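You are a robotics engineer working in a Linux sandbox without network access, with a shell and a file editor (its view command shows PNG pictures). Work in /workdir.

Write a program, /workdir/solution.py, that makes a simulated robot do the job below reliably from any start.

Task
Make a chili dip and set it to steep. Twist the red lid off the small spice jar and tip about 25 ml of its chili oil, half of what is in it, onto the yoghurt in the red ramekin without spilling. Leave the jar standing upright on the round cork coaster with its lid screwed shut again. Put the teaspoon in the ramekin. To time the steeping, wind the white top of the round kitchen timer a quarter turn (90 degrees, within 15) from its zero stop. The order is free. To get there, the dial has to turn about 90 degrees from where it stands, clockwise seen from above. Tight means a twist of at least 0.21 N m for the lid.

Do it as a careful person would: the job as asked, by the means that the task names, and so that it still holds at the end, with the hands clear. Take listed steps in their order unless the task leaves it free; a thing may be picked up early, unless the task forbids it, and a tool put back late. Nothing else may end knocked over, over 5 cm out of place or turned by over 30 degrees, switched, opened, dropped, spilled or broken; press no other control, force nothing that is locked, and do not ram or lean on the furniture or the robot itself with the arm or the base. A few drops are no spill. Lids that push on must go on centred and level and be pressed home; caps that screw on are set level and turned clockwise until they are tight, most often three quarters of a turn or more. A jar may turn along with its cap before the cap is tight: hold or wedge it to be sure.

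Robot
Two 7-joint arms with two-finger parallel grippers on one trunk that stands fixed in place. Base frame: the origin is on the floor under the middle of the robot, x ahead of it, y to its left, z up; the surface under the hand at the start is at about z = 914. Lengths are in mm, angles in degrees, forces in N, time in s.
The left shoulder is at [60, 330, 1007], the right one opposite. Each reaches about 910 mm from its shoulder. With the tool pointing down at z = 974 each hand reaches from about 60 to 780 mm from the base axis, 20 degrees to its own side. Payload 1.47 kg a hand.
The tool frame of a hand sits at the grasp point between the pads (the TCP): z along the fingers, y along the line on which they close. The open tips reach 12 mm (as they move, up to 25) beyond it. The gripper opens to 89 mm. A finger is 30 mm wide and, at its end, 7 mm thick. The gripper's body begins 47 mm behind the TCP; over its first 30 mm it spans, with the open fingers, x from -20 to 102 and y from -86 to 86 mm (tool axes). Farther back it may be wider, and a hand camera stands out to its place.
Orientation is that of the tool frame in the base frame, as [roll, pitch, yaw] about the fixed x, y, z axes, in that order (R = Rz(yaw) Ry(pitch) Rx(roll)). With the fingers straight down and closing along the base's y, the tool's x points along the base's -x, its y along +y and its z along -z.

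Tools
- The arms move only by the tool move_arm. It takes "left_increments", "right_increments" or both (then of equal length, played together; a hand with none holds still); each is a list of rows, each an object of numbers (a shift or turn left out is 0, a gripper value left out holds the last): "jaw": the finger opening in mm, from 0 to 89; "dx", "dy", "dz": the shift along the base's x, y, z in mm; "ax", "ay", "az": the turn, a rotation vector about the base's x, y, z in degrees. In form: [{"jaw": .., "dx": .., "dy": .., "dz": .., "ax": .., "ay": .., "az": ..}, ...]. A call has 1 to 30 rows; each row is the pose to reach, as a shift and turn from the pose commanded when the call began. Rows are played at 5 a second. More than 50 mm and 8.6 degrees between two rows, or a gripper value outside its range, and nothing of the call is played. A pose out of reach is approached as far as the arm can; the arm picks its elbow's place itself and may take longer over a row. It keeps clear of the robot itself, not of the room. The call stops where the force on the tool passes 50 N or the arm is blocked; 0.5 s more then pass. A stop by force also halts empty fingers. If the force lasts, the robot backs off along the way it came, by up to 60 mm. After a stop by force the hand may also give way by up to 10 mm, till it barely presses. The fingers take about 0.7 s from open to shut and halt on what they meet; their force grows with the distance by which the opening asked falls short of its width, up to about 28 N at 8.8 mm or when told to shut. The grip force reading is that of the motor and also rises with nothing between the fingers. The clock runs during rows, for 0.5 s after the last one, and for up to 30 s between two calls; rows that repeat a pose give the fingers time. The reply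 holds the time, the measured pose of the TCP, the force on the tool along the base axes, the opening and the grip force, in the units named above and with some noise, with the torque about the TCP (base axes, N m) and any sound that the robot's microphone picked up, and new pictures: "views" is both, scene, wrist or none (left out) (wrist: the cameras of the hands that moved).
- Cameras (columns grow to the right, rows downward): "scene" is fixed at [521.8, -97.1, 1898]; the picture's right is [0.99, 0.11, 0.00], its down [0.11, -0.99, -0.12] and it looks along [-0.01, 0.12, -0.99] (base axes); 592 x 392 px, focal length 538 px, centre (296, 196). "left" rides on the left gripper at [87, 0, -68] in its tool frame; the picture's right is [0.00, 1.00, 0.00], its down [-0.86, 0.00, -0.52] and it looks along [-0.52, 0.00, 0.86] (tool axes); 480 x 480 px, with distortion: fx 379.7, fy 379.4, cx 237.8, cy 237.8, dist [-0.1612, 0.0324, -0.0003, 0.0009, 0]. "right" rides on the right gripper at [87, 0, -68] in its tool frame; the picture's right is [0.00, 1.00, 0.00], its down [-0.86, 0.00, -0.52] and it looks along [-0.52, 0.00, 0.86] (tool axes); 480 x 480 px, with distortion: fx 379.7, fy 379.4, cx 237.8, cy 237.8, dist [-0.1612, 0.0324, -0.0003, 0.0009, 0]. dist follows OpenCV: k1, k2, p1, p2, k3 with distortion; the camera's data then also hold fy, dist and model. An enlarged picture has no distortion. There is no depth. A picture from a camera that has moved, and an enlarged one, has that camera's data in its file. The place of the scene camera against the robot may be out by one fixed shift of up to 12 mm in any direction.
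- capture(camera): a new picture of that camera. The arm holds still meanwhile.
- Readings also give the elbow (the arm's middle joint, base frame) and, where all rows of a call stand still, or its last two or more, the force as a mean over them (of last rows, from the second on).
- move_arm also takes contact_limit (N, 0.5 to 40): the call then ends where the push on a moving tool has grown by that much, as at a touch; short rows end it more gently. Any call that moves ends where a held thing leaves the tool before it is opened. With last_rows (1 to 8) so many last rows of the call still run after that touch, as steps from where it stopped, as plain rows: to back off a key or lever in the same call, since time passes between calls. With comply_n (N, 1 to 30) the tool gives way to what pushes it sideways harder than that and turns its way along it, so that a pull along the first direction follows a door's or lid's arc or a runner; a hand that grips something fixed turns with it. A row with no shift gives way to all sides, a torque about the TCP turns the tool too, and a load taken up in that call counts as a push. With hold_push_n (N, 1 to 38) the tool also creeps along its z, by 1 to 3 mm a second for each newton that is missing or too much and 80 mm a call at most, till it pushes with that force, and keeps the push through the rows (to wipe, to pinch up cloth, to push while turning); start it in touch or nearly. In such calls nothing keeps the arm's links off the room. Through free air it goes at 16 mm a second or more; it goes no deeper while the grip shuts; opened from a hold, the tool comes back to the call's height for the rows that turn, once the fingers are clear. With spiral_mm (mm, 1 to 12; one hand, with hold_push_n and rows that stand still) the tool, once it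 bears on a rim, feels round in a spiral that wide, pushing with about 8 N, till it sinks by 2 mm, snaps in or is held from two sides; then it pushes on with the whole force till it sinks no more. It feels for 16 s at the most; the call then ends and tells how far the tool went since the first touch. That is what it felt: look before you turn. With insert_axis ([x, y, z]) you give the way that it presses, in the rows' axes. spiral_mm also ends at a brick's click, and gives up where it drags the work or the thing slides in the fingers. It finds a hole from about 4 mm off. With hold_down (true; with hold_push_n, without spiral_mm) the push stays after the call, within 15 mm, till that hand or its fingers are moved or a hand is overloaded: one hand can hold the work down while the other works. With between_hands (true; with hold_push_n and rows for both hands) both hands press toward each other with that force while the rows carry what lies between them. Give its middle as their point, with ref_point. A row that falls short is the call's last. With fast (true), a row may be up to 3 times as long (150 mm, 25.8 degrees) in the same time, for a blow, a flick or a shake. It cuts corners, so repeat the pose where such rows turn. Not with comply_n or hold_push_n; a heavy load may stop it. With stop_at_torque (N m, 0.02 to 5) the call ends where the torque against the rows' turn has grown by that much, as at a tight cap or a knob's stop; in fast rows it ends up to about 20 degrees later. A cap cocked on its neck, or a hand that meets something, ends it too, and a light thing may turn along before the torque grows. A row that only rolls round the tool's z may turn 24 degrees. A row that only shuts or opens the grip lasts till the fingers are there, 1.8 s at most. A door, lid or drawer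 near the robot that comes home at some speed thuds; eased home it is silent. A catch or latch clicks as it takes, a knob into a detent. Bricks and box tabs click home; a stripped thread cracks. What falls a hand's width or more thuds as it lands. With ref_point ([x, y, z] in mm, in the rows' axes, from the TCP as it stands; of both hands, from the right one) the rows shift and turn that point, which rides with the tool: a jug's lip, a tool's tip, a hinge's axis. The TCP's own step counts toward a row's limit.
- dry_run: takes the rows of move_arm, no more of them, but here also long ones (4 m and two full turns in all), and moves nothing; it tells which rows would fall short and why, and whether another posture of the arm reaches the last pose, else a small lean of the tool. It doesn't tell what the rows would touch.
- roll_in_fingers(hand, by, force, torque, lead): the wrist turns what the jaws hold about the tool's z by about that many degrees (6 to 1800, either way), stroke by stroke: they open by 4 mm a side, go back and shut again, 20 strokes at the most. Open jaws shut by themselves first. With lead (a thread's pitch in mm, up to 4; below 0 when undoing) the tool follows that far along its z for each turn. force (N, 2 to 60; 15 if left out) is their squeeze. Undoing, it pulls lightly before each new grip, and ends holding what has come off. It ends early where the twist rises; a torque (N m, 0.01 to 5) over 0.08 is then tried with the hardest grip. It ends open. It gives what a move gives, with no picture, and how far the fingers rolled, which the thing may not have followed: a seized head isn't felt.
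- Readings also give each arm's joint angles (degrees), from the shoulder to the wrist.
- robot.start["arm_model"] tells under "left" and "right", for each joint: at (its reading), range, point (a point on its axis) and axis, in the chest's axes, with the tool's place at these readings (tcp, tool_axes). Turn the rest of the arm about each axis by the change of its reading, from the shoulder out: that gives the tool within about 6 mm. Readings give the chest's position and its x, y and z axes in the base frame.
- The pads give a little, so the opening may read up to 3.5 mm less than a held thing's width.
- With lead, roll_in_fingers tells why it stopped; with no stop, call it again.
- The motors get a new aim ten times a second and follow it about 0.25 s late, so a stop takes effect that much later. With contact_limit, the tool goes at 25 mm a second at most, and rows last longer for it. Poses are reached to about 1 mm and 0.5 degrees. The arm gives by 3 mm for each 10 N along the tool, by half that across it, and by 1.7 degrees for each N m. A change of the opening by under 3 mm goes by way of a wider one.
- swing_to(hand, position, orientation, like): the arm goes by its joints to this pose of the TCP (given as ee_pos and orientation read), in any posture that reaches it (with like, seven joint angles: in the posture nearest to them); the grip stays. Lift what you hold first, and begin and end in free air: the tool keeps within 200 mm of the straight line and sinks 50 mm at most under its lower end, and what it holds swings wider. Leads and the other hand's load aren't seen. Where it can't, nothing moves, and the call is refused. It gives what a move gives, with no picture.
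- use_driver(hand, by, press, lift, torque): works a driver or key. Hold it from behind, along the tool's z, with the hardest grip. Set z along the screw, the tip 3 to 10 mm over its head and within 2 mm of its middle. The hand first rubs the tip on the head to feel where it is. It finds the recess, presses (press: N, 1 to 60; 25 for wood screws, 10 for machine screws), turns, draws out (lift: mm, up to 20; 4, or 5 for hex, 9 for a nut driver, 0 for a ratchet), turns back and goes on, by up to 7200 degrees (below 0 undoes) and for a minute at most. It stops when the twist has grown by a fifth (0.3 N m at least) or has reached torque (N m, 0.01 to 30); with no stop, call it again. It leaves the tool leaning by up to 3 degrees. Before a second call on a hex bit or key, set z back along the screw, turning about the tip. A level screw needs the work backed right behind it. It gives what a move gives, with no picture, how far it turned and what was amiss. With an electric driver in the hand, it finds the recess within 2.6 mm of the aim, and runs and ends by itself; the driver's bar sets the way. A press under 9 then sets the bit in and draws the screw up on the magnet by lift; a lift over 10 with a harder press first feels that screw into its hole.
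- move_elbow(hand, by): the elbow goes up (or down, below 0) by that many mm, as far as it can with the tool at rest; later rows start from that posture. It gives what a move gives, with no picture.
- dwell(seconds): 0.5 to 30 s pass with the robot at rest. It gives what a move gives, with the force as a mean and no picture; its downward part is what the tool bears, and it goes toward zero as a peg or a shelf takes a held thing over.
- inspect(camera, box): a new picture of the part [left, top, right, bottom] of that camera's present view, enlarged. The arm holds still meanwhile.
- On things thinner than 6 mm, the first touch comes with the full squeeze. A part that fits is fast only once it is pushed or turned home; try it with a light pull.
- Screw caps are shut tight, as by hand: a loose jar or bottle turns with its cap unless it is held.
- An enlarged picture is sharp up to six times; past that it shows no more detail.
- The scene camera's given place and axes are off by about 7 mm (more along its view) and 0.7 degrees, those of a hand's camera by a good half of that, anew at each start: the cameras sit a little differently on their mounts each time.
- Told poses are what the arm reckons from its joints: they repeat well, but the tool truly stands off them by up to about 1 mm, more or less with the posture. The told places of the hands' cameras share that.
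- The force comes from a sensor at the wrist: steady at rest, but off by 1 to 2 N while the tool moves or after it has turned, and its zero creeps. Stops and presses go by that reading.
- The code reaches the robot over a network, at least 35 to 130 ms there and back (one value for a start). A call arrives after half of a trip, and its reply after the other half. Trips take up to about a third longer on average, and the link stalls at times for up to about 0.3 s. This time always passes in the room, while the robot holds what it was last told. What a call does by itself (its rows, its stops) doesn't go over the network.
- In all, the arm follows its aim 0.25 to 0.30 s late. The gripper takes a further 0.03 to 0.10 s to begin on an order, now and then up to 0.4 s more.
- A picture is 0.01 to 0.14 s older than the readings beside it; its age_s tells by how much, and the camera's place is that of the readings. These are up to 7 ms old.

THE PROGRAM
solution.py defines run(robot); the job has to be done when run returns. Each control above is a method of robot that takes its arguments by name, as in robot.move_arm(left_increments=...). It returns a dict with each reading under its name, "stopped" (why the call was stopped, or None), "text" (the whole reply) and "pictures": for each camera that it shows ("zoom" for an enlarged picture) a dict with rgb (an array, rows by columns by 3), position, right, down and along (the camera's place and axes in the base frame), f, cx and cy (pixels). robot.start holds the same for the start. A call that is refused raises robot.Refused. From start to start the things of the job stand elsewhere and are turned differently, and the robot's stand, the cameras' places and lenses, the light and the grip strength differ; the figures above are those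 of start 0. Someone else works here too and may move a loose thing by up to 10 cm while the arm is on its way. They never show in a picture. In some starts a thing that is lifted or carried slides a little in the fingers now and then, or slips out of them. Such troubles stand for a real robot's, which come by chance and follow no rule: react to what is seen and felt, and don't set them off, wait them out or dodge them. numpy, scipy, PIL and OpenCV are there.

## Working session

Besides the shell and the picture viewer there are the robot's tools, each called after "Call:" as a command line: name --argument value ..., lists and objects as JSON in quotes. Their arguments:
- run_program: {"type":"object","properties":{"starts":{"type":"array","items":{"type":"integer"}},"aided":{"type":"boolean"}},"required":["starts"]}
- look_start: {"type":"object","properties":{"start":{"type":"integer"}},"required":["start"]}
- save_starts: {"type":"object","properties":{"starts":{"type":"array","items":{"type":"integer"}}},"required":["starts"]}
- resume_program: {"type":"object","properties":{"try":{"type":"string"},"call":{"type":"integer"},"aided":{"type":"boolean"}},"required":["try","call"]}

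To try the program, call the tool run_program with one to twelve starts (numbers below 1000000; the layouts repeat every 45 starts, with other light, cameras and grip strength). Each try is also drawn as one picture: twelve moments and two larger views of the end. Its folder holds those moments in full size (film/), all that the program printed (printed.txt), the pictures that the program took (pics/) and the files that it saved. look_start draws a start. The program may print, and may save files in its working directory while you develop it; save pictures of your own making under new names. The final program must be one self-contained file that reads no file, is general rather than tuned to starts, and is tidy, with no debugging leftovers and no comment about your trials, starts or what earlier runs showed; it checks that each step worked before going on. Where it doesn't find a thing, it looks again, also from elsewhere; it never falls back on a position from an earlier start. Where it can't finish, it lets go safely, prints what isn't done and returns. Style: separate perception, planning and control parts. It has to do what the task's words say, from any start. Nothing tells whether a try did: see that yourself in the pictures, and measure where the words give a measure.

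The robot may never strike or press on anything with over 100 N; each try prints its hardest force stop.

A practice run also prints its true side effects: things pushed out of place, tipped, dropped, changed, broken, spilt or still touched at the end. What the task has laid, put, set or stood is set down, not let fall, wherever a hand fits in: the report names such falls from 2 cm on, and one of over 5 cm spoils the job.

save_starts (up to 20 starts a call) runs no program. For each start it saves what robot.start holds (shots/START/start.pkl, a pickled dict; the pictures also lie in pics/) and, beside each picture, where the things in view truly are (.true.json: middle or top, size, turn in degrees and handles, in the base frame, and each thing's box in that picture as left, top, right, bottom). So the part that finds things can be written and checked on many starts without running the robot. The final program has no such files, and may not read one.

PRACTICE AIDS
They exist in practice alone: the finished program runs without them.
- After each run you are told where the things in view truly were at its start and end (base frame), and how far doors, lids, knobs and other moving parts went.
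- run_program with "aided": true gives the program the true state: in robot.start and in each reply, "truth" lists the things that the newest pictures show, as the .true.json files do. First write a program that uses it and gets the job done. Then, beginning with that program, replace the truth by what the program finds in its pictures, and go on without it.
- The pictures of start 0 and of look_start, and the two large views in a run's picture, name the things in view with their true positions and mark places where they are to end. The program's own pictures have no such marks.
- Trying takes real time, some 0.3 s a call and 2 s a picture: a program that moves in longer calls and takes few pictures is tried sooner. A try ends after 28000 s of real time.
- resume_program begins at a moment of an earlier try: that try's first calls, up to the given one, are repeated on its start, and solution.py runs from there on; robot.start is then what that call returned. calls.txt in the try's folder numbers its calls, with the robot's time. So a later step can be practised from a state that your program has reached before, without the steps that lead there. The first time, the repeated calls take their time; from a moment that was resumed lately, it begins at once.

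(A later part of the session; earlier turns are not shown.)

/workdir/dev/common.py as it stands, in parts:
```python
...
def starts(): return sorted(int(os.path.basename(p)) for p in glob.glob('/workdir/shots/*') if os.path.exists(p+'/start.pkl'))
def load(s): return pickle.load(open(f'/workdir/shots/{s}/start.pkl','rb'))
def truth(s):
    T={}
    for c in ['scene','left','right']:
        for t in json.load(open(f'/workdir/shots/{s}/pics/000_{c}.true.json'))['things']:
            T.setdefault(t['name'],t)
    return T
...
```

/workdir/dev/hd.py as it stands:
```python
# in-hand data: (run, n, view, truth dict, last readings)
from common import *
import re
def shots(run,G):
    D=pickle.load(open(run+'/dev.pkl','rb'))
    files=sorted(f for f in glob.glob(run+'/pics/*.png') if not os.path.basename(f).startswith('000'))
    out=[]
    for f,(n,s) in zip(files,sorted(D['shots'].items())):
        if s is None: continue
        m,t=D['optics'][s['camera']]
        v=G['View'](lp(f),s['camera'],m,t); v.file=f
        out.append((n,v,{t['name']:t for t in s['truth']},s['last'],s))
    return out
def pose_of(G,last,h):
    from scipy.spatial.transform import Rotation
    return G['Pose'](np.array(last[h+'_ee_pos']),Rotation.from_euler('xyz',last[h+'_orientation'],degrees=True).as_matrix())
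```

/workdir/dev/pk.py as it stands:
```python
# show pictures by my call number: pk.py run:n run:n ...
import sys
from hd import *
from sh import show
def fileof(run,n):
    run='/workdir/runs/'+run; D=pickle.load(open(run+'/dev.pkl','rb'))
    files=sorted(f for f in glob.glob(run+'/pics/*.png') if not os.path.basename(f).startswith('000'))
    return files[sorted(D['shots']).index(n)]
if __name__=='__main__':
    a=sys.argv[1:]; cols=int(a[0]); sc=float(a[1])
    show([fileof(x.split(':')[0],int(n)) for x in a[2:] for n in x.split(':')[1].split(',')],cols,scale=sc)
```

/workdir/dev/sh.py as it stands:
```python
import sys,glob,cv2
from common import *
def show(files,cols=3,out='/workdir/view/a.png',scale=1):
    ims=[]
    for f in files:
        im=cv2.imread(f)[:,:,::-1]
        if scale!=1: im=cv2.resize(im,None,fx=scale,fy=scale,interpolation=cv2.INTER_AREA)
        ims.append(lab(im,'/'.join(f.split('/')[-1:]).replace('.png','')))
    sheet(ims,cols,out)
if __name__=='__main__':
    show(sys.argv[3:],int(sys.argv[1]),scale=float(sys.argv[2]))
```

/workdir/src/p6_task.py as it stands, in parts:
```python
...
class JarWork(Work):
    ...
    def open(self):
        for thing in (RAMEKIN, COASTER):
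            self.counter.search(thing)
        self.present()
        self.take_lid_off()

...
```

Call:
run_program --starts '[3,43,16,39]' --aided true

```text
start 3: the program ran to its end; ended at 514 s after 279 calls; force stops 0; side effects: none; picture: runs/022_start3/film.png
truly, at the start (base frame, mm): spice jar middle [368.0, 165.0, 964.0], turned -6.0 degrees; ramekin middle [325.0, 58.0, 937.0], turned 10.0 degrees; coaster middle [691.0, 110.0, 917.0], turned -107.0 degrees; teaspoon middle [366.0, -201.0, 921.0], turned 88.0 degrees; dial middle [518.0, 309.0, 962.0], turned to 0.0 degrees (shut 0.0, open 355.0); lid middle [368.0, 165.0, 1008.0], turned -6.0 degrees; grass leaves middle [596.0, 358.0, 1092.0], turned to 1.4 degrees (shut -85.0, open 70.0); kitchen timer middle [518.0, 309.0, 931.0], turned 51.0 degrees; grass leaves middle [598.0, 439.0, 1108.0], turned to 0.8 degrees (shut -85.0, open 70.0); grass leaves middle [621.0, 431.0, 1154.0], turned to 0.8 degrees (shut -85.0, open 70.0); grass leaves middle [644.0, 327.0, 1073.0], turned to 0.3 degrees (shut -85.0, open 70.0); grass leaves middle [655.0, 400.0, 1160.0], turned to 0.0 degrees (shut -85.0, open 70.0); grass leaves middle [675.0, 370.0, 1157.0], turned to 0.0 degrees (shut -85.0, open 70.0); succulent middle [600.0, -320.0, 966.0], turned 20.0 degrees; top peninsula stack drawer middle [440.0, -10.0, 771.0], slid to 0.0 (shut 0.0, open 380.0); grass leaves middle [674.0, 464.0, 1125.0], turned to 0.0 degrees (shut -85.0, open 70.0)
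truly, at the end (base frame, mm): spice jar middle [690.0, 108.0, 970.0], turned 81.0 degrees; ramekin middle [325.0, 58.0, 937.0], turned 10.0 degrees; coaster middle [691.0, 110.0, 917.0], turned -107.0 degrees; teaspoon middle [333.0, 27.0, 956.0], turned 105.0 degrees; dial middle [518.0, 309.0, 962.0], turned to 89.6 degrees (shut 0.0, open 355.0); grass leaves middle [592.0, 428.0, 1106.0], turned to 1.5 degrees (shut -85.0, open 70.0); grass leaves middle [615.0, 422.0, 1153.0], turned to 1.5 degrees (shut -85.0, open 70.0); grass leaves middle [597.0, 347.0, 1089.0], turned to 3.1 degrees (shut -85.0, open 70.0); grass leaves middle [653.0, 394.0, 1160.0], turned to 0.5 degrees (shut -85.0, open 70.0); kitchen timer middle [518.0, 309.0, 931.0], turned 48.0 degrees; grass leaves middle [676.0, 366.0, 1157.0], turned to 0.4 degrees (shut -85.0, open 70.0); grass leaves middle [666.0, 460.0, 1125.0], turned to 0.2 degrees (shut -85.0, open 70.0); grass leaves middle [658.0, 485.0, 1104.0], turned to 0.2 degrees (shut -85.0, open 70.0); grass leaves middle [649.0, 320.0, 1072.0], turned to 1.3 degrees (shut -85.0, open 70.0); measuring jug middle [600.0, -530.0, 986.0], turned 100.0 degrees
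truly, parts that move: dial turns from 0 (shut) to 355 (open) degrees: 0 at the start, 0 to 95.6 on the way, 89.6 at the end; grass leaves turns from -85 (shut) to 70 (open) degrees: 1.4 at the start, 0 to 10.5 on the way, 0.1 at the end; grass leaves turns from -85 (shut) to 70 (open) degrees: 0.8 at the start, 0.8 to 0.9 on the way, 0.9 at the end; grass leaves turns from -85 (shut) to 70 (open) degrees: 0.3 at the start, 0 to 4 on the way, 0.1 at the end; top peninsula stack drawer slides from 0 (shut) to 380 (open) mm: 0 at the start, 0 to 0 on the way, 0 at the end; grass leaves turns from -85 (shut) to 70 (open) degrees: 0 at the start, 0 to 0 on the way, 0 at the end; grass leaves turns from -85 (shut) to 70 (open) degrees: 0.1 at the start, 0.1 to 0.2 on the way, 0.2 at the end; grass leaves turns from -85 (shut) to 70 (open) degrees: 0 at the start, 0 to 0.1 on the way, 0 at the end
The chili dip is steeping.
sim time 513.5 calls 279 cpu 21

start 43: the program ran to its end; ended at 440 s after 233 calls; force stops 0; side effects: none; picture: runs/022_start43/film.png
truly, at the start (base frame, mm): spice jar middle [272.0, 175.0, 935.0], turned 94.0 degrees; ramekin middle [412.0, -25.0, 937.0], turned -164.0 degrees; coaster middle [693.0, 150.0, 917.0], turned -14.0 degrees; teaspoon middle [455.0, -191.0, 921.0], turned 54.0 degrees; dial middle [420.0, 318.0, 962.0], turned to 0.0 degrees (shut 0.0, open 355.0); lid middle [316.0, 178.0, 935.0], turned 94.0 degrees; kitchen timer middle [420.0, 318.0, 931.0], turned 61.0 degrees; grass leaves middle [596.0, 408.0, 1092.0], turned to 1.4 degrees (shut -85.0, open 70.0); grass leaves middle [621.0, 481.0, 1154.0], turned to 0.8 degrees (shut -85.0, open 70.0); grass leaves middle [598.0, 489.0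, 1108.0], turned to 0.8 degrees (shut -85.0, open 70.0); succulent middle [600.0, -270.0, 966.0], turned 20.0 degrees; top peninsula stack drawer middle [440.0, 40.0, 771.0], slid to 0.0 (shut 0.0, open 380.0); grass leaves middle [655.0, 450.0, 1160.0], turned to 0.0 degrees (shut -85.0, open 70.0); grass leaves middle [644.0, 377.0, 1073.0], turned to 0.3 degrees (shut -85.0, open 70.0); grass leaves middle [675.0, 420.0, 1157.0], turned to 0.0 degrees (shut -85.0, open 70.0)
truly, at the end (base frame, mm): spice jar middle [693.0, 150.0, 970.0], turned 111.0 degrees; ramekin middle [412.0, -25.0, 937.0], turned -164.0 degrees; coaster middle [693.0, 150.0, 917.0], turned -14.0 degrees; teaspoon middle [397.0, -52.0, 956.0], turned 60.0 degrees; dial middle [420.0, 317.0, 962.0], turned to 91.0 degrees (shut 0.0, open 355.0); kitchen timer middle [420.0, 317.0, 931.0], turned 57.0 degrees; grass leaves middle [596.0, 408.0, 1092.0], turned to 1.4 degrees (shut -85.0, open 70.0); grass leaves middle [598.0, 489.0, 1108.0], turned to 0.8 degrees (shut -85.0, open 70.0); grass leaves middle [621.0, 481.0, 1154.0], turned to 0.8 degrees (shut -85.0, open 70.0); grass leaves middle [655.0, 450.0, 1160.0], turned to 0.0 degrees (shut -85.0, open 70.0); grass leaves middle [644.0, 377.0, 1073.0], turned to 0.3 degrees (shut -85.0, open 70.0); grass leaves middle [675.0, 420.0, 1157.0], turned to 0.0 degrees (shut -85.0, open 70.0); measuring jug middle [600.0, -480.0, 986.0], turned 100.0 degrees; grass leaves middle [674.0, 514.0, 1125.0], turned to 0.0 degrees (shut -85.0, open 70.0); grass leaves middle [668.0, 540.0, 1105.0], turned to 0.0 degrees (shut -85.0, open 70.0)
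truly, parts that move: dial turns from 0 (shut) to 355 (open) degrees: 0 at the start, 0 to 93.1 on the way, 91 at the end; grass leaves turns from -85 (shut) to 70 (open) degrees: 1.4 at the start, 0 to 1.4 on the way, 0 at the end; grass leaves turns from -85 (shut) to 70 (open) degrees: 0.8 at the start, 0.8 to 0.8 on the way, 0.8 at the end; top peninsula stack drawer slides from 0 (shut) to 380 (open) mm: 0 at the start, 0 to 0 on the way, 0 at the end; grass leaves turns from -85 (shut) to 70 (open) degrees: 0.3 at the start, 0 to 0.3 on the way, 0 at the end; grass leaves turns from -85 (shut) to 70 (open) degrees: 0 at the start, 0 to 0 on the way, 0 at the end; grass leaves turns from -85 (shut) to 70 (open) degrees: 0.2 at the start, 0.1 to 0.2 on the way, 0.2 at the end; grass leaves turns from -85 (shut) to 70 (open) degrees: 0 at the start, 0 to 0.1 on the way, 0 at the end
The chili dip is steeping.
sim time 439.9 calls 233 cpu 17

start 16: the program ran to its end; ended at 455 s after 239 calls; force stops 0; side effects: none; picture: runs/022_start16/film.png
truly, at the start (base frame, mm): spice jar middle [424.0, -32.0, 964.0], turned -79.0 degrees; ramekin middle [395.0, -375.0, 937.0], turned -44.0 degrees; coaster middle [702.0, 157.0, 917.0], turned -177.0 degrees; teaspoon middle [602.0, 6.0, 921.0], turned -36.0 degrees; dial middle [275.0, 64.0, 962.0], turned to 0.0 degrees (shut 0.0, open 355.0); lid middle [424.0, -32.0, 1008.0], turned -79.0 degrees; kitchen timer middle [275.0, 64.0, 931.0], turned 126.0 degrees; grass leaves middle [596.0, 308.0, 1092.0], turned to 1.4 degrees (shut -85.0, open 70.0); grass leaves middle [644.0, 277.0, 1073.0], turned to 0.3 degrees (shut -85.0, open 70.0); succulent middle [600.0, -370.0, 966.0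], turned 20.0 degrees; top peninsula stack drawer middle [440.0, -60.0, 771.0], slid to 0.0 (shut 0.0, open 380.0); grass leaves middle [598.0, 389.0, 1108.0], turned to 0.8 degrees (shut -85.0, open 70.0)
truly, at the end (base frame, mm): spice jar middle [701.0, 159.0, 970.0], turned 100.0 degrees; ramekin middle [395.0, -375.0, 937.0], turned -44.0 degrees; coaster middle [702.0, 157.0, 917.0], turned -177.0 degrees; teaspoon middle [387.0, -345.0, 955.0], turned -74.0 degrees; dial middle [275.0, 64.0, 962.0], turned to 93.2 degrees (shut 0.0, open 355.0); grass leaves middle [598.0, 389.0, 1108.0], turned to 0.8 degrees (shut -85.0, open 70.0); grass leaves middle [621.0, 381.0, 1154.0], turned to 0.8 degrees (shut -85.0, open 70.0); grass leaves middle [596.0, 308.0, 1092.0], turned to 1.4 degrees (shut -85.0, open 70.0); grass leaves middle [655.0, 350.0, 1160.0], turned to 0.0 degrees (shut -85.0, open 70.0); grass leaves middle [675.0, 320.0, 1157.0], turned to 0.0 degrees (shut -85.0, open 70.0); grass leaves middle [644.0, 277.0, 1073.0], turned to 0.3 degrees (shut -85.0, open 70.0); succulent middle [600.0, -370.0, 966.0], turned 20.0 degrees
truly, parts that move: dial turns from 0 (shut) to 355 (open) degrees: 0 at the start, 0 to 95.7 on the way, 93.2 at the end; grass leaves turns from -85 (shut) to 70 (open) degrees: 1.4 at the start, 0 to 1.4 on the way, 0 at the end; grass leaves turns from -85 (shut) to 70 (open) degrees: 0.3 at the start, 0 to 0.3 on the way, 0.3 at the end; top peninsula stack drawer slides from 0 (shut) to 380 (open) mm: 0 at the start, 0 to 0 on the way, 0 at the end; grass leaves turns from -85 (shut) to 70 (open) degrees: 0.8 at the start, 0.8 to 0.8 on the way, 0.8 at the end; grass leaves turns from -85 (shut) to 70 (open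) degrees: 0 at the start, 0 to 0 on the way, 0 at the end; grass leaves turns from -85 (shut) to 70 (open) degrees: 0.1 at the start, 0.1 to 0.2 on the way, 0.2 at the end; grass leaves turns from -85 (shut) to 70 (open) degrees: 0 at the start, 0 to 0.1 on the way, 0 at the end
The chili dip is steeping.
sim time 454.9 calls 239 cpu 16

start 39: the program ran to its end; ended at 555 s after 304 calls; force stops 0; side effects: none; picture: runs/022_start39/film.png
truly, at the start (base frame, mm): spice jar middle [508.0, 97.0, 964.0], turned 143.0 degrees; ramekin middle [445.0, -122.0, 937.0], turned -127.0 degrees; coaster middle [654.0, 36.0, 917.0], turned -141.0 degrees; teaspoon middle [752.0, -305.0, 921.0], turned 95.0 degrees; dial middle [692.0, 208.0, 962.0], turned to 0.0 degrees (shut 0.0, open 355.0); lid middle [508.0, 97.0, 1008.0], turned 143.0 degrees; grass leaves middle [646.0, 358.0, 1092.0], turned to 1.4 degrees (shut -85.0, open 70.0); grass leaves middle [694.0, 327.0, 1073.0], turned to 0.3 degrees (shut -85.0, open 70.0); grass leaves middle [725.0, 370.0, 1157.0], turned to 0.0 degrees (shut -85.0, open 70.0); kitchen timer middle [692.0, 208.0, 931.0], turned -33.0 degrees
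truly, at the end (base frame, mm): spice jar middle [653.0, 36.0, 970.0], turned -173.0 degrees; ramekin middle [445.0, -122.0, 937.0], turned -127.0 degrees; coaster middle [654.0, 36.0, 917.0], turned -141.0 degrees; teaspoon middle [752.0, -305.0, 921.0], turned 95.0 degrees; dial middle [692.0, 209.0, 962.0], turned to 89.2 degrees (shut 0.0, open 355.0); grass leaves middle [646.0, 358.0, 1092.0], turned to 1.4 degrees (shut -85.0, open 70.0)
truly, parts that move: dial turns from 0 (shut) to 355 (open) degrees: 0 at the start, 0 to 94.4 on the way, 89.2 at the end; grass leaves turns from -85 (shut) to 70 (open) degrees: 1.4 at the start, 0 to 1.4 on the way, 1.4 at the end; grass leaves turns from -85 (shut) to 70 (open) degrees: 0.3 at the start, 0 to 0.3 on the way, 0 at the end; grass leaves turns from -85 (shut) to 70 (open) degrees: 1.4 at the start, 1.4 to 1.4 on the way, 1.4 at the end; grass leaves turns from -85 (shut) to 70 (open) degrees: 0.2 at the start, 0.1 to 0.2 on the way, 0.2 at the end; grass leaves turns from -85 (shut) to 70 (open) degrees: 0 at the start, 0 to 0.1 on the way, 0.1 at the end; grass leaves turns from -85 (shut) to 70 (open) degrees: 0 at the start, 0 to 0.1 on the way, 0.1 at the end; grass leaves turns from -85 (shut) to 70 (open) degrees: 0.8 at the start, 0.8 to 0.8 on the way, 0.8 at the end
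Trouble: the fingertips did not find the counter beside the teaspoon
Trouble: the right hand missed the teaspoon
Trouble: the right hand missed the teaspoon
Trouble: the right hand missed the teaspoon
Not done: putting the teaspoon in the ramekin
sim time 554.6 calls 304 cpu 20
```

```bash
cd /workdir; python3 dev/sm.py 022; grep -n "> put_in_ramekin" -A42 runs/022_start39/log.txt | cut -c1-260 | head -75
```

```text
== 022_start3
   seat_lid 116 t248 the left tool went since the first touch: [-0.1, -3.1, -11.6] stopped in row 3 (left hand): it sank and bears again, or is held from two side
   levels 17.40 81.00 21.30 84.53 23.00 twist 0.73 turned 86.11
   slide_to leaves 10.4
   slide_to leaves 0.1
   slide_to MOVED kitchen timer [517. 309. 936.] -> [518.  40. 931.] tilt 0
   read_dial dial read 94.70
   slide_to leaves 6.9
   slide_to leaves 0.5
   slide_to leaves 7.3
   slide_to leaves 0.5
== 022_start16
   seat_lid 116 t259 the left tool went since the first touch: [-1.8, 3.1, -0.8]
   levels 18.60 81.00 22.70 84.13 24.80 twist 0.31 turned 71.47
   read_dial dial read 95.05
== 022_start39
   seat_lid 118 t252 the left tool went since the first touch: [2.8, -1.8, -0.8]
   levels 18.00 81.00 22.10 84.13 23.90 twist 0.37 turned 76.63
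   pick_up ! pick_up Trouble('the fingertips did not find the counter beside the teaspoon')
   pick_up ! pick_up Trouble('the right hand missed the teaspoon')
   slide_to MOVED kitchen timer [692. 208. 937.] -> [480.  60. 931.] tilt 0
   slide_to MOVED succulent [ 645. -320.  966.] -> [ 642. -320.  966.] tilt 0
   read_dial dial read 93.83
== 022_start43
   tip SLID spice jar in right off [ 4.   0.2 -0.2] tilt 55 expected 55
   seat_lid 118 t256 the left tool went since the first touch: [-0.2, -2.5, -11.4] stopped in row 3 (left hand): it sank and bears again, or is held from two side
   levels 17.80 81.00 21.80 84.33 23.00 twist 0.34 turned 73.40
   read_dial dial read 92.33
254:> put_in_ramekin()
255-> pick_up()
256-> approach(teaspoon, (.,.))
257-< choose = (right,opt(86 P[ 753.2 -325.7  938.6]y-87s[ 4.5 -0.2] w87 m15))
258-   173 t337 r n16  p[752.5, -325.3, 1067.9] o[166.5, 0.5, 93.1] F[2.0, 5.8, 0.4] T[-0.82, 0.31, -0.21] w88.7 j7 -98.7
259-   175 capture right t338
260-< note(teaspoon) = P[ 752.4 -305.6  914. ]y95z[ 0.   0.  57.3]
261-< note_near(teaspoon) = P[ 752.4 -305.6  914. ]y95z[ 0.   0.  57.3]
262-   176 t340 r n2  p[752.4, -325.4, 1068.4] o[166.5, 0.5, 93.1] F[1.6, 5.7, 0.6] T[-0.81, 0.26, -0.21] w29.6 j7 -98.8
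263-   177 t345 r n19 {'contact_limit': 6.0} p[751.4, -325.4, 978.4] o[174.9, 0.6, 94.3] F[-0.5, -0.2, 0.4] T[0.03, -0.05, 0.0] w29.6 j7 -99.6
264-   179 capture right t346
265-< note(teaspoon) = P[ 752.3 -305.6  914. ]y94z[ 0.   0.  57.3]
266-< note_near(teaspoon) = P[ 752.3 -305.6  914. ]y94z[ 0.   0.  57.3]
267-< approach = (right,P[ 751.7 -325.6  938.6]y-86s[ 4.5 -0.2])
268-   180 t348 r n5 {'contact_limit': 4.0} p[751.7, -325.1, 961.7] o[176.0, 0.1, 93.9] F[-0.2, 0.0, 0.3] T[0.0, -0.04, 0.0] w29.6 j7 -99.2 stopped in row 5 (right hand): the force on the tool changed by as much as was asked; the commanded pose now lies on the
269-! pick_up Trouble('the fingertips did not find the counter beside the teaspoon')
270-> withdraw()
271-   181 t348 l n1  p[269.7, 400.0, 1250.3] o[-179.8, 0.1, -109.9] F[0.2, 0.4, 1.0] T[-0.07, 0.04, -0.02] w88.7 j7 -100.9
272-   182 t350 r n2  p[751.5, -325.0, 962.1] o[176.0, 0.1, 93.8] F[1.2, 0.0, 1.2] T[0.01, 0.13, 0.0] w44.9 j7 -99.2
273-   183 t352 r n7  p[745.8, -325.4, 1031.9] o[170.6, 0.5, 93.8] F[0.0, 0.0, 0.2] T[0.01, 0.01, -0.01] w44.9 j7 -99.0
274-   184 t356 r n17  p[269.8, -400.8, 1249.6] o[179.8, 0.2, 109.9] F[-1.0, -0.2, 0.1] T[0.02, -0.13, 0.0] w44.9 j7 -109.8
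275:> put_in_ramekin()
276-> pick_up()
277-> approach(teaspoon, (.,.))
278-< choose = (right,opt(86 P[ 751.9 -325.6  938.6]y-86s[ 4.  -0.2] w87 m14))
279-   186 t360 r n16  p[751.8, -325.5, 1069.2] o[166.4, 1.0, 93.6] F[0.7, -0.2, -0.1] T[0.03, 0.08, 0.01] w88.7 j7 -98.6
280-   188 capture right t361
281-< note(teaspoon) = P[ 752.5 -305.5  914. ]y95z[ 0.   0.  57.3]
282-< note_near(teaspoon) = P[ 752.5 -305.5  914. ]y95z[ 0.   0.  57.3]
283-   189 t363 r n2  p[751.7, -325.4, 1068.9] o[166.4, 1.0, 93.7] F[0.5, -0.1, -0.3] T[0.01, 0.06, 0.01] w29.6 j7 -98.6
284-   190 t368 r n19 {'contact_limit': 6.0} p[752.1, -325.6, 979.1] o[173.5, 0.6, 94.4] F[-0.4, 0.1, 0.5] T[-0.01, -0.05, 0.01] w29.6 j7 -99.3
285-   192 capture right t369
286-< note(teaspoon) = P[ 752.3 -305.6  914. ]y94z[ 0.   0.  57.3]
287-< note_near(teaspoon) = P[ 752.3 -305.6  914. ]y94z[ 0.   0.  57.3]
288-< approach = (right,P[ 751.9 -325.6  938.6]y-86s[ 4.  -0.2])
289-   193 t370 r n5 {'contact_limit': 4.0} p[751.3, -326.1, 960.2] o[175.7, 0.3, 93.9] F[1.2, -0.1, 2.6] T[0.0, 0.18, 0.01] w29.6 j7 -98.9
290-   194 t372 r n25 {'contact_limit': 3.0} p[751.0, -326.0, 959.7] o[176.0, 0.2, 93.9] F[0.3, 0.3, 0.0] T[-0.03, 0.04, 0.0] w29.6 j7 -98.8 stopped in row 5 (right hand): the force on the tool changed by as much as was asked; the commanded pose now lies on th
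291-   195 t373 r n1  p[751.2, -325.9, 960.0] o[175.9, 0.2, 93.9] F[-0.1, 0.0, -0.1] T[0.0, -0.01, 0.0] w29.6 j7 -98.8
292-   196 t374 r n3  p[751.1, -326.0, 961.0] o[175.9, 0.2, 93.9] F[0.0, -0.1, -0.1] T[0.01, 0.0, 0.0] w0.0 j7 -98.8
293-   197 t376 r n2  p[751.1, -326.0, 961.0] o[175.9, 0.2, 93.9] F[0.0, 0.1, -0.1] T[-0.03, -0.01, -0.01] w29.9 j7 -98.8
294-! pick_up Trouble('the right hand missed the teaspoon')
295-> withdraw()
296-   198 t376 l n1  p[269.7, 400.0, 1250.4] o[-179.8, 0.1, -109.9] F[0.3, -0.1, 0.1] T[0.01, 0.04, -0.01] w88.7 j7 -100.9
297-   199 t378 r n2  p[751.1, -326.0, 961.2] o[175.9, 0.2, 93.9] F[0.5, 0.1, 0.3] T[0.0, 0.05, -0.01] w44.9 j7 -98.7
298-   200 t380 r n8  p[746.3, -325.6, 1030.8] o[171.4, 0.6, 93.6] F[0.1, 0.0, -0.5] T[0.0, 0.0, 0.0] w44.9 j7 -98.0
299-   201 t384 r n17  p[270.1, -400.0, 1250.1] o[179.8, 0.3, 109.8] F[-1.0, 0.0, 0.2] T[0.0, -0.14, 0.0] w44.9 j7 -110.9
300:> put_in_ramekin()
301-> pick_up()
302-> approach(teaspoon, (.,.))
303-< choose = (right,opt(87 P[ 751.9 -325.6  938.6]y-86s[ 4.  -0.2] w87 m14))
304-   203 t388 r n16  p[752.7, -325.8, 1068.5] o[166.1, 0.9, 93.5] F[0.5, -0.2, -0.4] T[0.04, 0.05, 0.01] w88.7 j7 -98.0
305-   205 capture right t389
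306-< note(teaspoon) = P[ 752.2 -306.   914. ]y95z[ 0.   0.  57.3]
307-< note_near(teaspoon) = P[ 752.2 -306.   914. ]y95z[ 0.   0.  57.3]
308-   206 t391 r n2  p[752.4, -325.9, 1068.7] o[166.1, 0.9, 93.5] F[0.4, -0.3, -0.7] T[0.04, 0.01, 0.01] w29.6 j7 -98.0
309-   207 t395 r n19 {'contact_limit': 6.0} p[752.6, -325.8, 978.9] o[174.2, 0.9, 94.2] F[-0.3, 0.1, 0.5] T[-0.01, -0.03, -0.01] w29.6 j7 -98.4
310-   209 capture right t396
311-< note(teaspoon) = P[ 752.3 -306.6  914. ]y93z[ 0.   0.  57.3]
312-< note_near(teaspoon) = P[ 752.3 -306.6  914. ]y93z[ 0.   0.  57.3]
313-< approach = (right,P[ 751.7 -326.6  938.6]y-87s[ 4.  -0.2])
314-   210 t398 r n5 {'contact_limit': 4.0} p[751.8, -326.7, 958.8] o[175.9, 0.6, 92.9] F[-0.3, 0.1, 0.1] T[-0.02, -0.05, -0.01] w29.6 j7 -97.2
315-   211 t400 r n25 {'contact_limit': 3.0} p[751.6, -326.7, 957.5] o[176.0, 0.6, 92.9] F[1.1, -0.1, 0.9] T[0.0, 0.09, 0.01] w29.2 j7 -97.2 stopped in row 5 (right hand): the force on the tool changed by as much as was asked; the commanded pose now lies on th
316-   212 t400 r n1  p[751.7, -326.7, 957.6] o[176.0, 0.6, 93.0] F[1.0, -0.1, 0.6] T[0.01, 0.08, 0.0] w29.2 j7 -97.2
317-   213 t402 r n3  p[751.6, -326.5, 958.7] o[176.0, 0.6, 92.9] F[-0.3, -0.1, -0.2] T[0.01, -0.04, 0.0] w0.0 j7 -97.2
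318-   214 t403 r n2  p[751.7, -326.5, 958.7] o[176.0, 0.6, 92.9] F[0.1, -0.1, 0.0] T[0.01, 0.01, 0.0] w28.9 j7 -97.2
319-! pick_up Trouble('the right hand missed the teaspoon')
320-> withdraw()
321-   215 t404 l n1  p[269.7, 400.0, 1250.3] o[-179.8, 0.1, -109.9] F[-0.4, 0.2, 0.5] T[-0.04, -0.05, -0.01] w88.7 j7 -100.9
322-   216 t405 r n2  p[751.6, -326.4, 958.9] o[176.0, 0.6, 92.9] F[0.4, 0.2, 0.4] T[-0.03, 0.04, -0.01] w43.9 j7 -97.1
323-   217 t407 r n7  p[747.4, -326.2, 1028.1] o[171.3, 0.5, 92.9] F[0.1, -0.1, 0.4] T[0.01, 0.01, 0.0] w43.9 j7 -96.9
324-   218 t411 r n17  p[270.8, -400.2, 1250.0] o[179.6, 0.1, 110.0] F[-1.0, 0.0, -0.1] T[0.01, -0.15, -0.01] w43.9 j7 -112.2
325:> put_in_ramekin()
326-> pick_up()
327-> approach(teaspoon, (.,.))
328-< choose = (right,opt(87 P[ 751.7 -326.6  938.6]y-87s[ 4.  -0.2] w87 m14))
```

```bash
cd /workdir/dev && python3 pk.py 3 1 022_start39:175,179,209 && ls ../runs/022_start39/film && grep -h -A12 '"name": "succulent"' ../shots/39/pics/000_scene.true.json ../shots/0/pics/000_scene.true.json | head -30; python3 - <<'E'
from common import *
print([t for t in truth(0).values() if t['name']=='succulent'])
D=pickle.load(open('/workdir/runs/022_start39/dev.pkl','rb')); c=D['clutter']; c=c[np.hypot(c[:,0]-645,c[:,1]+320)<110]
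for x in np.unique(c[:,0]): print(int(x),[(int(r[1]),int(r[3])) for r in c[c[:,0]==x]])
for s in range(45):
    if s in starts():
        T=truth(s)
        if 'succulent' in T:
            d={k:round(np.linalg.norm(np.array(T[k]['centre'][:2])-T['succulent']['centre'][:2])) for k in ('teaspoon','ramekin','kitchen timer','spice jar','coaster') if k in T}
            d={k:v for k,v in d.items() if v<190}
            if d: print(s,d,end='; ')
E
```

```text
00_0s.png
01_43s.png
02_73s.png
03_111s.png
04_157s.png
05_202s.png
06_295s.png
07_372s.png
08_452s.png
09_543s.png
10_545s.png
11_555s.png
[]
610 [(-330, 1052), (-320, 1088), (-310, 1088), (-300, 1040)]
620 [(-350, 1016), (-340, 1028), (-330, 1088), (-320, 1088), (-310, 1088), (-300, 1088), (-290, 1028)]
630 [(-360, 1004), (-350, 1016), (-340, 1028), (-330, 1088), (-320, 1088), (-310, 1088), (-300, 1088), (-290, 1088)]
640 [(-360, 1004), (-350, 1016), (-340, 1040), (-330, 1088), (-320, 1088), (-310, 1088), (-300, 1088), (-290, 1088), (-280, 992)]
650 [(-360, 992), (-350, 1004), (-340, 1064), (-330, 1088), (-320, 1088), (-310, 1088), (-300, 1088), (-290, 1076), (-280, 992)]
660 [(-360, 992), (-350, 1004), (-340, 1064), (-330, 1076), (-320, 1076), (-310, 1076), (-300, 1064), (-290, 1052), (-280, 980)]
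670 [(-360, 980), (-350, 992), (-340, 1040), (-330, 1040), (-320, 1040), (-310, 1004), (-300, 1004), (-290, 1004)]
680 [(-360, 956), (-350, 992), (-340, 992), (-330, 1004), (-320, 1004), (-310, 1004), (-300, 992)]
690 [(-360, 944), (-350, 980), (-340, 980), (-330, 992), (-320, 992), (-310, 980), (-300, 956)]
700 [(-350, 956), (-340, 956), (-330, 956), (-320, 956), (-310, 956)]
1 {'teaspoon': 188}; 4 {'teaspoon': 151, 'ramekin': 132}; 8 {'ramekin': 158}; 10 {'teaspoon': 180}; 11 {'teaspoon': 137}; 13 {'teaspoon': 121}; 17 {'teaspoon': 188}; 22 {'teaspoon': 152}; 28 {'teaspoon': 135, 'ramekin': 176}; 31 {'teaspoon': 145}; 33 {'teaspoon': 179}; 35 {'teaspoon': 178}; 40 {'teaspoon': 170}; 42 {'teaspoon': 189}; 43 {'teaspoon': 165}; 
```

View /workdir/view/a.png

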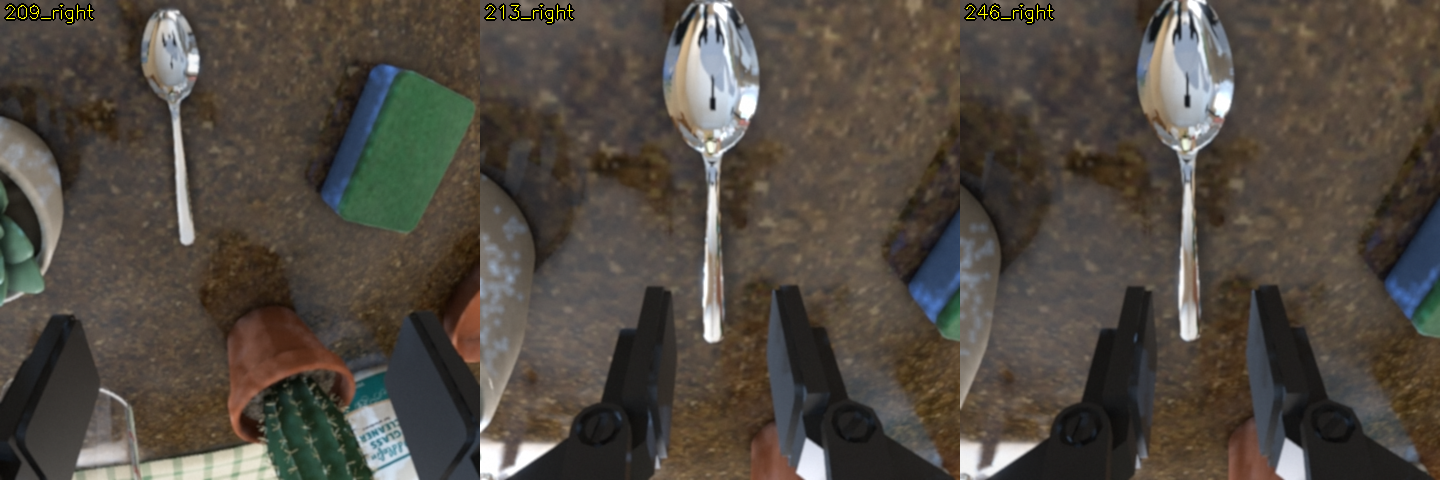

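```bash
cd /workdir; for s in 16 39 3 43; do echo == $s; grep "> seat_lid" -A19 runs/022_start$s/log.txt | grep -v "^>" | sed 's/stopped in row/STOP/; s/(left hand): the force on the tool.*//' | cut -c1-235 | head -13; done; grep "> tighten_lid" -A32 runs/022_start3/log.txt | cut -c1-220
```

```text
== 16
   109 t231 l n17  p[502.7, 40.1, 1269.7] o[169.7, 8.5, 96.2] F[0.0, 0.1, 0.0] T[0.0, -0.01, -0.01] w39.3 j7 127.8
   111 capture left t232
      held spice jar in right off [ 0.4  0.  -0.7] tilt 1 expected 0
      held lid in left off [-0.5 -0.6 -0.2] tilt 13 expected 13
< refit_held lid [  0.1   0.  109. ] -> [ -0.2  -0.  110.1]
   112 t234 l n5  p[502.5, 39.8, 1197.3] o[-179.9, -0.1, 97.0] F[-0.2, 0.1, -0.1] T[-0.01, -0.02, 0.0] w39.3 j7 127.1
   114 t239 l n17 {'contact_limit': 4.0} p[502.2, 39.9, 1172.9] o[-179.8, 0.0, 97.0] F[-0.5, -0.6, 1.0] T[-0.03, -0.02, 0.0] w39.3 j7 127.4
   115 t242 l n12 {'hold_push_n': 6.0} p[501.9, 40.1, 1171.7] o[180.0, 0.2, 97.0] F[-0.3, -0.1, 6.7] T[-0.05, 0.09, -0.02] w39.3 j7 127.4
   116 t259 l n3 {'hold_push_n': 9.0, 'spiral_mm': 6.0} p[500.0, 43.2, 1170.8] o[179.8, 0.4, 96.2] F[0.4, -3.6, 8.0] T[-0.16, -0.02, 0.04] w39.3 j7 126.7 the left tool went since the first touch: [-1.8, 3.1, -0.8]
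   117 t263 l n16 {'hold_push_n': 5.0, 'stop_at_torque': 0.3} p[496.8, 48.5, 1171.0] o[-178.4, -1.2, -94.2] F[0.9, -7.6, 4.4] T[-0.03, -0.33, 0.04] w39.3 j7 -61.0
   118 t265 l n2  p[496.8, 46.7, 1172.5] o[-177.8, -1.0, -94.3] F[0.0, 0.0, 0.0] T[0.01, 0.01, 0.01] w58.0 j7 -60.8
   119 t269 l n15  p[501.1, 46.9, 1165.6] o[179.4, 0.2, -7.9] F[0.3, 0.0, -0.5] T[0.06, 0.07, 0.0] w58.0 j7 24.2
   121 t271 l n1  p[500.5, 43.4, 1168.5] o[179.9, 0.1, -7.9] F[0.3, 0.1, -0.3] T[0.04, 0.07, 0.01] w58.0 j7 24.6
== 39
   111 t224 l n17  p[503.4, 39.3, 1269.3] o[169.5, 8.5, 96.2] F[0.1, 0.0, -0.7] T[-0.02, 0.0, 0.01] w39.1 j7 122.3
   113 capture left t225
      held spice jar in right off [ 0.2 -0.5  0.2] tilt 0 expected 0
      held lid in left off [-0.3  0.6  0.7] tilt 13 expected 13
< refit_held lid [ -0.1   0.  109. ] -> [ -0.3   0.  110.6]
   114 t227 l n5  p[502.4, 39.4, 1197.8] o[179.9, 0.1, 97.0] F[0.4, 0.1, 0.0] T[-0.02, 0.05, 0.01] w39.1 j7 119.4
   116 t232 l n17 {'contact_limit': 4.0} p[502.7, 39.6, 1172.3] o[-179.9, 0.2, 96.9] F[-1.6, -0.9, -0.5] T[0.06, 0.03, 0.0] w39.1 j7 119.7
   117 t235 l n12 {'hold_push_n': 6.0} p[502.6, 39.6, 1171.2] o[-180.0, 0.3, 96.9] F[1.5, -1.2, 7.1] T[0.08, 0.35, -0.01] w39.1 j7 119.9
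   118 t252 l n3 {'hold_push_n': 9.0, 'spiral_mm': 6.0} p[505.4, 37.8, 1170.6] o[-179.9, 0.2, 96.7] F[-4.8, -0.6, 8.1] T[-0.09, 0.28, -0.04] w39.1 j7 119.7 the left tool went since the first touch: [2.8, -1.8, -0.8]
   119 t255 l n16 {'hold_push_n': 5.0, 'stop_at_torque': 0.3} p[508.7, 35.5, 1170.9] o[179.5, -0.3, -93.3] F[-8.3, 1.4, 4.1] T[0.27, 0.14, 0.03] w39.1 j7 -63.6
   120 t258 l n2  p[507.7, 35.7, 1172.2] o[179.5, 0.1, -93.3] F[0.2, -0.1, 0.1] T[0.01, 0.03, 0.0] w58.1 j7 -63.5
   121 t261 l n15  p[509.3, 37.6, 1166.2] o[-179.5, -0.1, -7.9] F[-0.2, -0.5, -0.8] T[0.09, -0.02, 0.01] w58.1 j7 20.5
   123 t263 l n1  p[505.8, 38.0, 1169.3] o[179.9, 0.1, -8.0] F[-0.2, -0.7, -0.7] T[0.11, -0.02, 0.01] w58.1 j7 20.5
== 3
   109 t226 l n17  p[502.8, 39.2, 1269.4] o[169.8, 8.9, 96.2] F[-0.1, 0.3, -0.1] T[-0.04, -0.02, -0.02] w38.6 j7 128.6
   111 capture left t227
      held spice jar in right off [ 0.2  0.4 -0.1] tilt 0 expected 0
      held lid in left off [-0.4  0.3 -0.2] tilt 14 expected 13
< refit_held lid [ -0.2   0.  109. ] -> [ -2.2   0.  111.9]
   112 t229 l n5  p[502.8, 41.1, 1201.1] o[180.0, -0.1, 96.9] F[0.0, 0.5, 0.5] T[-0.08, 0.0, 0.0] w38.6 j7 127.8
   114 t234 l n17 {'contact_limit': 4.0} p[502.9, 41.5, 1182.7] o[179.9, 0.1, 96.9] F[-0.1, 0.2, 1.4] T[-0.03, 0.04, 0.0] w38.6 j7 127.9 STOP 16 
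   115 t237 l n12 {'hold_push_n': 6.0} p[502.4, 41.8, 1181.2] o[179.8, 0.5, 97.0] F[0.5, -0.4, 6.1] T[-0.1, 0.02, 0.01] w38.6 j7 128.0
   116 t248 l n3 {'hold_push_n': 9.0, 'spiral_mm': 6.0} p[502.1, 38.6, 1169.6] o[-179.8, -0.3, 96.0] F[0.7, 0.4, 1.3] T[-0.01, -0.02, 0.0] w38.6 j7 127.5 the left tool went since the first touch: [-0.1, -3.1, -11.6] STOP 3 (left hand):
   117 t251 l n16 {'hold_push_n': 5.0, 'stop_at_torque': 0.3} p[503.3, 35.9, 1164.0] o[180.0, 0.7, -93.7] F[0.4, 4.4, 3.9] T[0.11, 0.03, 0.04] w38.6 j7 -58.1
   118 t253 l n2  p[502.2, 32.7, 1161.5] o[-180.0, 0.3, -93.9] F[0.0, 0.1, -0.2] T[-0.02, 0.0, 0.0] w58.1 j7 -58.0
   119 t256 l n15  p[500.3, 33.2, 1157.6] o[179.9, -0.3, -8.4] F[0.5, 0.1, -0.4] T[-0.02, 0.09, 0.04] w58.1 j7 26.1
   121 t258 l n1  p[502.1, 36.6, 1160.8] o[179.9, -0.3, -7.8] F[0.2, -0.4, -0.7] T[0.03, 0.04, 0.03] w58.1 j7 26.2
== 43
   111 t235 l n17  p[503.9, 41.0, 1266.1] o[169.7, 8.3, 96.2] F[0.1, -0.2, 0.1] T[0.02, 0.03, 0.01] w38.8 j7 120.6
   113 capture left t236
      SLID spice jar in right off [ 3.9  0.5 -0.8] tilt 0 expected 0
      SLID lid in left off [-0.6  0.7  3.3] tilt 13 expected 13
< refit_held lid [  0.7  -0.  109.2] -> [ -0.7   0.  113.9]
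   114 t238 l n5  p[503.5, 41.6, 1198.8] o[-179.9, -0.2, 96.9] F[0.0, 0.0, 0.0] T[0.0, 0.01, 0.01] w38.8 j7 118.5
   116 t243 l n17 {'contact_limit': 4.0} p[503.9, 41.3, 1178.6] o[-180.0, 0.0, 96.9] F[0.1, -0.1, 0.8] T[-0.01, 0.03, 0.0] w38.8 j7 118.8 STOP 17 
   117 t246 l n12 {'hold_push_n': 6.0} p[503.7, 41.4, 1177.0] o[179.8, 0.4, 96.9] F[-0.4, -0.1, 6.5] T[-0.11, 0.05, -0.01] w38.8 j7 118.9
   118 t256 l n3 {'hold_push_n': 9.0, 'spiral_mm': 6.0} p[503.4, 38.7, 1165.8] o[179.7, -0.3, 96.6] F[0.2, 0.2, 2.2] T[-0.01, -0.02, -0.01] w38.8 j7 119.2 the left tool went since the first touch: [-0.2, -2.5, -11.4] STOP 3 (left hand)
   119 t260 l n16 {'hold_push_n': 5.0, 'stop_at_torque': 0.3} p[503.4, 38.4, 1160.4] o[-179.8, 0.3, -93.3] F[1.2, 4.6, 4.7] T[-0.02, 0.17, 0.04] w38.8 j7 -63.5
   120 t262 l n2  p[502.4, 35.6, 1158.4] o[-179.8, 0.3, -93.3] F[-0.1, 0.3, -0.3] T[-0.05, -0.01, 0.0] w57.6 j7 -63.2
   121 t265 l n15  p[502.1, 34.4, 1152.3] o[-179.8, 0.1, -8.2] F[-0.9, -0.2, 0.1] T[0.08, -0.11, -0.02] w57.6 j7 20.8
   123 t267 l n1  p[503.5, 38.3, 1154.2] o[179.7, 0.2, -7.8] F[-0.9, 0.1, -0.3] T[0.03, -0.12, -0.01] w57.6 j7 20.7
> tighten_lid()
> grip_lid_squarely(172.00)
> reach_for_lid()
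   118 t253 l n2  p[502.2, 32.7, 1161.5] o[-180.0, 0.3, -93.9] F[0.0, 0.1, -0.2] T[-0.02, 0.0, 0.0] w58.1 j7 -58.0
   119 t256 l n15  p[500.3, 33.2, 1157.6] o[179.9, -0.3, -8.4] F[0.5, 0.1, -0.4] T[-0.02, 0.09, 0.04] w58.1 j7 26.1
   121 t258 l n1  p[502.1, 36.6, 1160.8] o[179.9, -0.3, -7.8] F[0.2, -0.4, -0.7] T[0.03, 0.04, 0.03] w58.1 j7 26.2
   123 dwell LF[0.3, -0.1, -0.8] LT[0.0, 0.05, 0.02] RF[-0.4, 0.6, -2.3] RT[-0.03, -0.09, -0.07]
   124 t262 l n3  p[502.1, 37.7, 1161.0] o[-179.8, -0.3, -7.7] F[1.3, 2.1, -0.5] T[0.08, 0.03, 0.02] w38.6 j7 26.3
   125 dwell LF[1.3, 2.0, -0.4] LT[0.08, 0.02, 0.03] RF[-1.3, -2.1, -2.5] RT[0.07, -0.11, -0.02]
   126 t264 l n1  p[501.9, 38.5, 1161.0] o[-179.9, -0.4, -7.7] F[1.5, 1.6, 0.4] T[0.11, 0.04, 0.03] w38.6 j7 26.3
   127 dwell LF[1.4, 1.8, 0.8] LT[0.1, 0.03, 0.03] RF[-1.9, -1.6, -3.2] RT[0.07, -0.1, -0.08]
   128 t266 l n1  p[502.4, 38.5, 1161.1] o[-179.9, -0.3, -7.7] F[0.8, 1.3, 0.5] T[0.1, 0.02, 0.05] w38.6 j7 26.2
   129 dwell LF[0.6, 1.3, 0.6] LT[0.09, 0.02, 0.05] RF[-0.8, -1.0, -3.4] RT[0.04, -0.09, -0.09]
   130 t268 l n1  p[502.4, 38.5, 1161.0] o[-179.9, -0.3, -7.7] F[0.4, 1.2, 0.7] T[0.1, 0.01, 0.05] w38.6 j7 26.2
   131 dwell LF[0.6, 1.3, 0.7] LT[0.08, 0.03, 0.04] RF[-1.2, -1.1, -3.2] RT[0.05, -0.04, -0.07]
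   132 t270 l n1  p[501.9, 39.4, 1161.0] o[-180.0, -0.3, -7.8] F[0.3, 0.0, 0.1] T[0.0, 0.03, 0.06] w38.6 j7 26.1
   133 dwell LF[0.6, -0.8, 1.2] LT[-0.01, 0.02, 0.04] RF[-0.8, 0.8, -3.9] RT[-0.04, -0.07, -0.01]
< twist = 0.04
   134 t275 l n29 {'stop_at_torque': 0.2} p[502.1, 38.8, 1160.1] o[179.8, -0.2, -74.1] F[0.0, 0.2, 0.5] T[0.01, -0.04, -0.27] w38.6 j7 -39.2 stopped in row 14 (left hand): the torque grew by the amount asked; the command
   135 dwell LF[0.2, 1.1, 0.6] LT[0.01, -0.03, -0.28] RF[-0.9, -0.5, -2.7] RT[0.02, -0.09, 0.2]
< twist = -0.28
   136 t277 l n2  p[502.0, 38.3, 1160.3] o[179.8, -0.3, -77.0] F[-0.3, -0.6, 1.4] T[-0.02, -0.03, 0.27] w38.6 j7 -42.1
   137 dwell LF[0.0, -0.9, 0.8] LT[-0.05, -0.01, 0.26] RF[-0.2, 1.0, -2.9] RT[-0.06, -0.1, -0.25]
< twist = 0.26
   138 t280 l n2  p[502.2, 38.3, 1160.4] o[179.7, -0.4, -80.9] F[-0.1, -0.1, 0.0] T[-0.02, 0.0, 0.33] w38.6 j7 -46.0
   139 dwell LF[-0.9, 0.7, 0.2] LT[-0.05, -0.06, 0.31] RF[0.0, -0.6, -1.6] RT[0.02, -0.06, -0.3]
< twist = 0.31
   140 t282 l n2  p[501.9, 38.3, 1160.3] o[179.7, -0.3, -84.9] F[-0.6, -0.4, 0.0] T[0.0, -0.03, 0.36] w38.6 j7 -49.8
   141 dwell LF[-0.6, -1.2, 0.1] LT[-0.03, -0.02, 0.35] RF[0.2, 1.2, -2.1] RT[-0.07, -0.11, -0.35]
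< twist = 0.35
   142 t284 l n2  p[502.2, 38.2, 1160.2] o[179.6, -0.4, -88.7] F[-0.6, -1.1, 0.4] T[0.02, -0.05, 0.36] w38.6 j7 -53.6
   143 dwell LF[-0.5, -0.7, 0.4] LT[0.0, -0.04, 0.35] RF[-0.1, 0.6, -2.2] RT[-0.07, -0.1, -0.35]
< twist = 0.35
```

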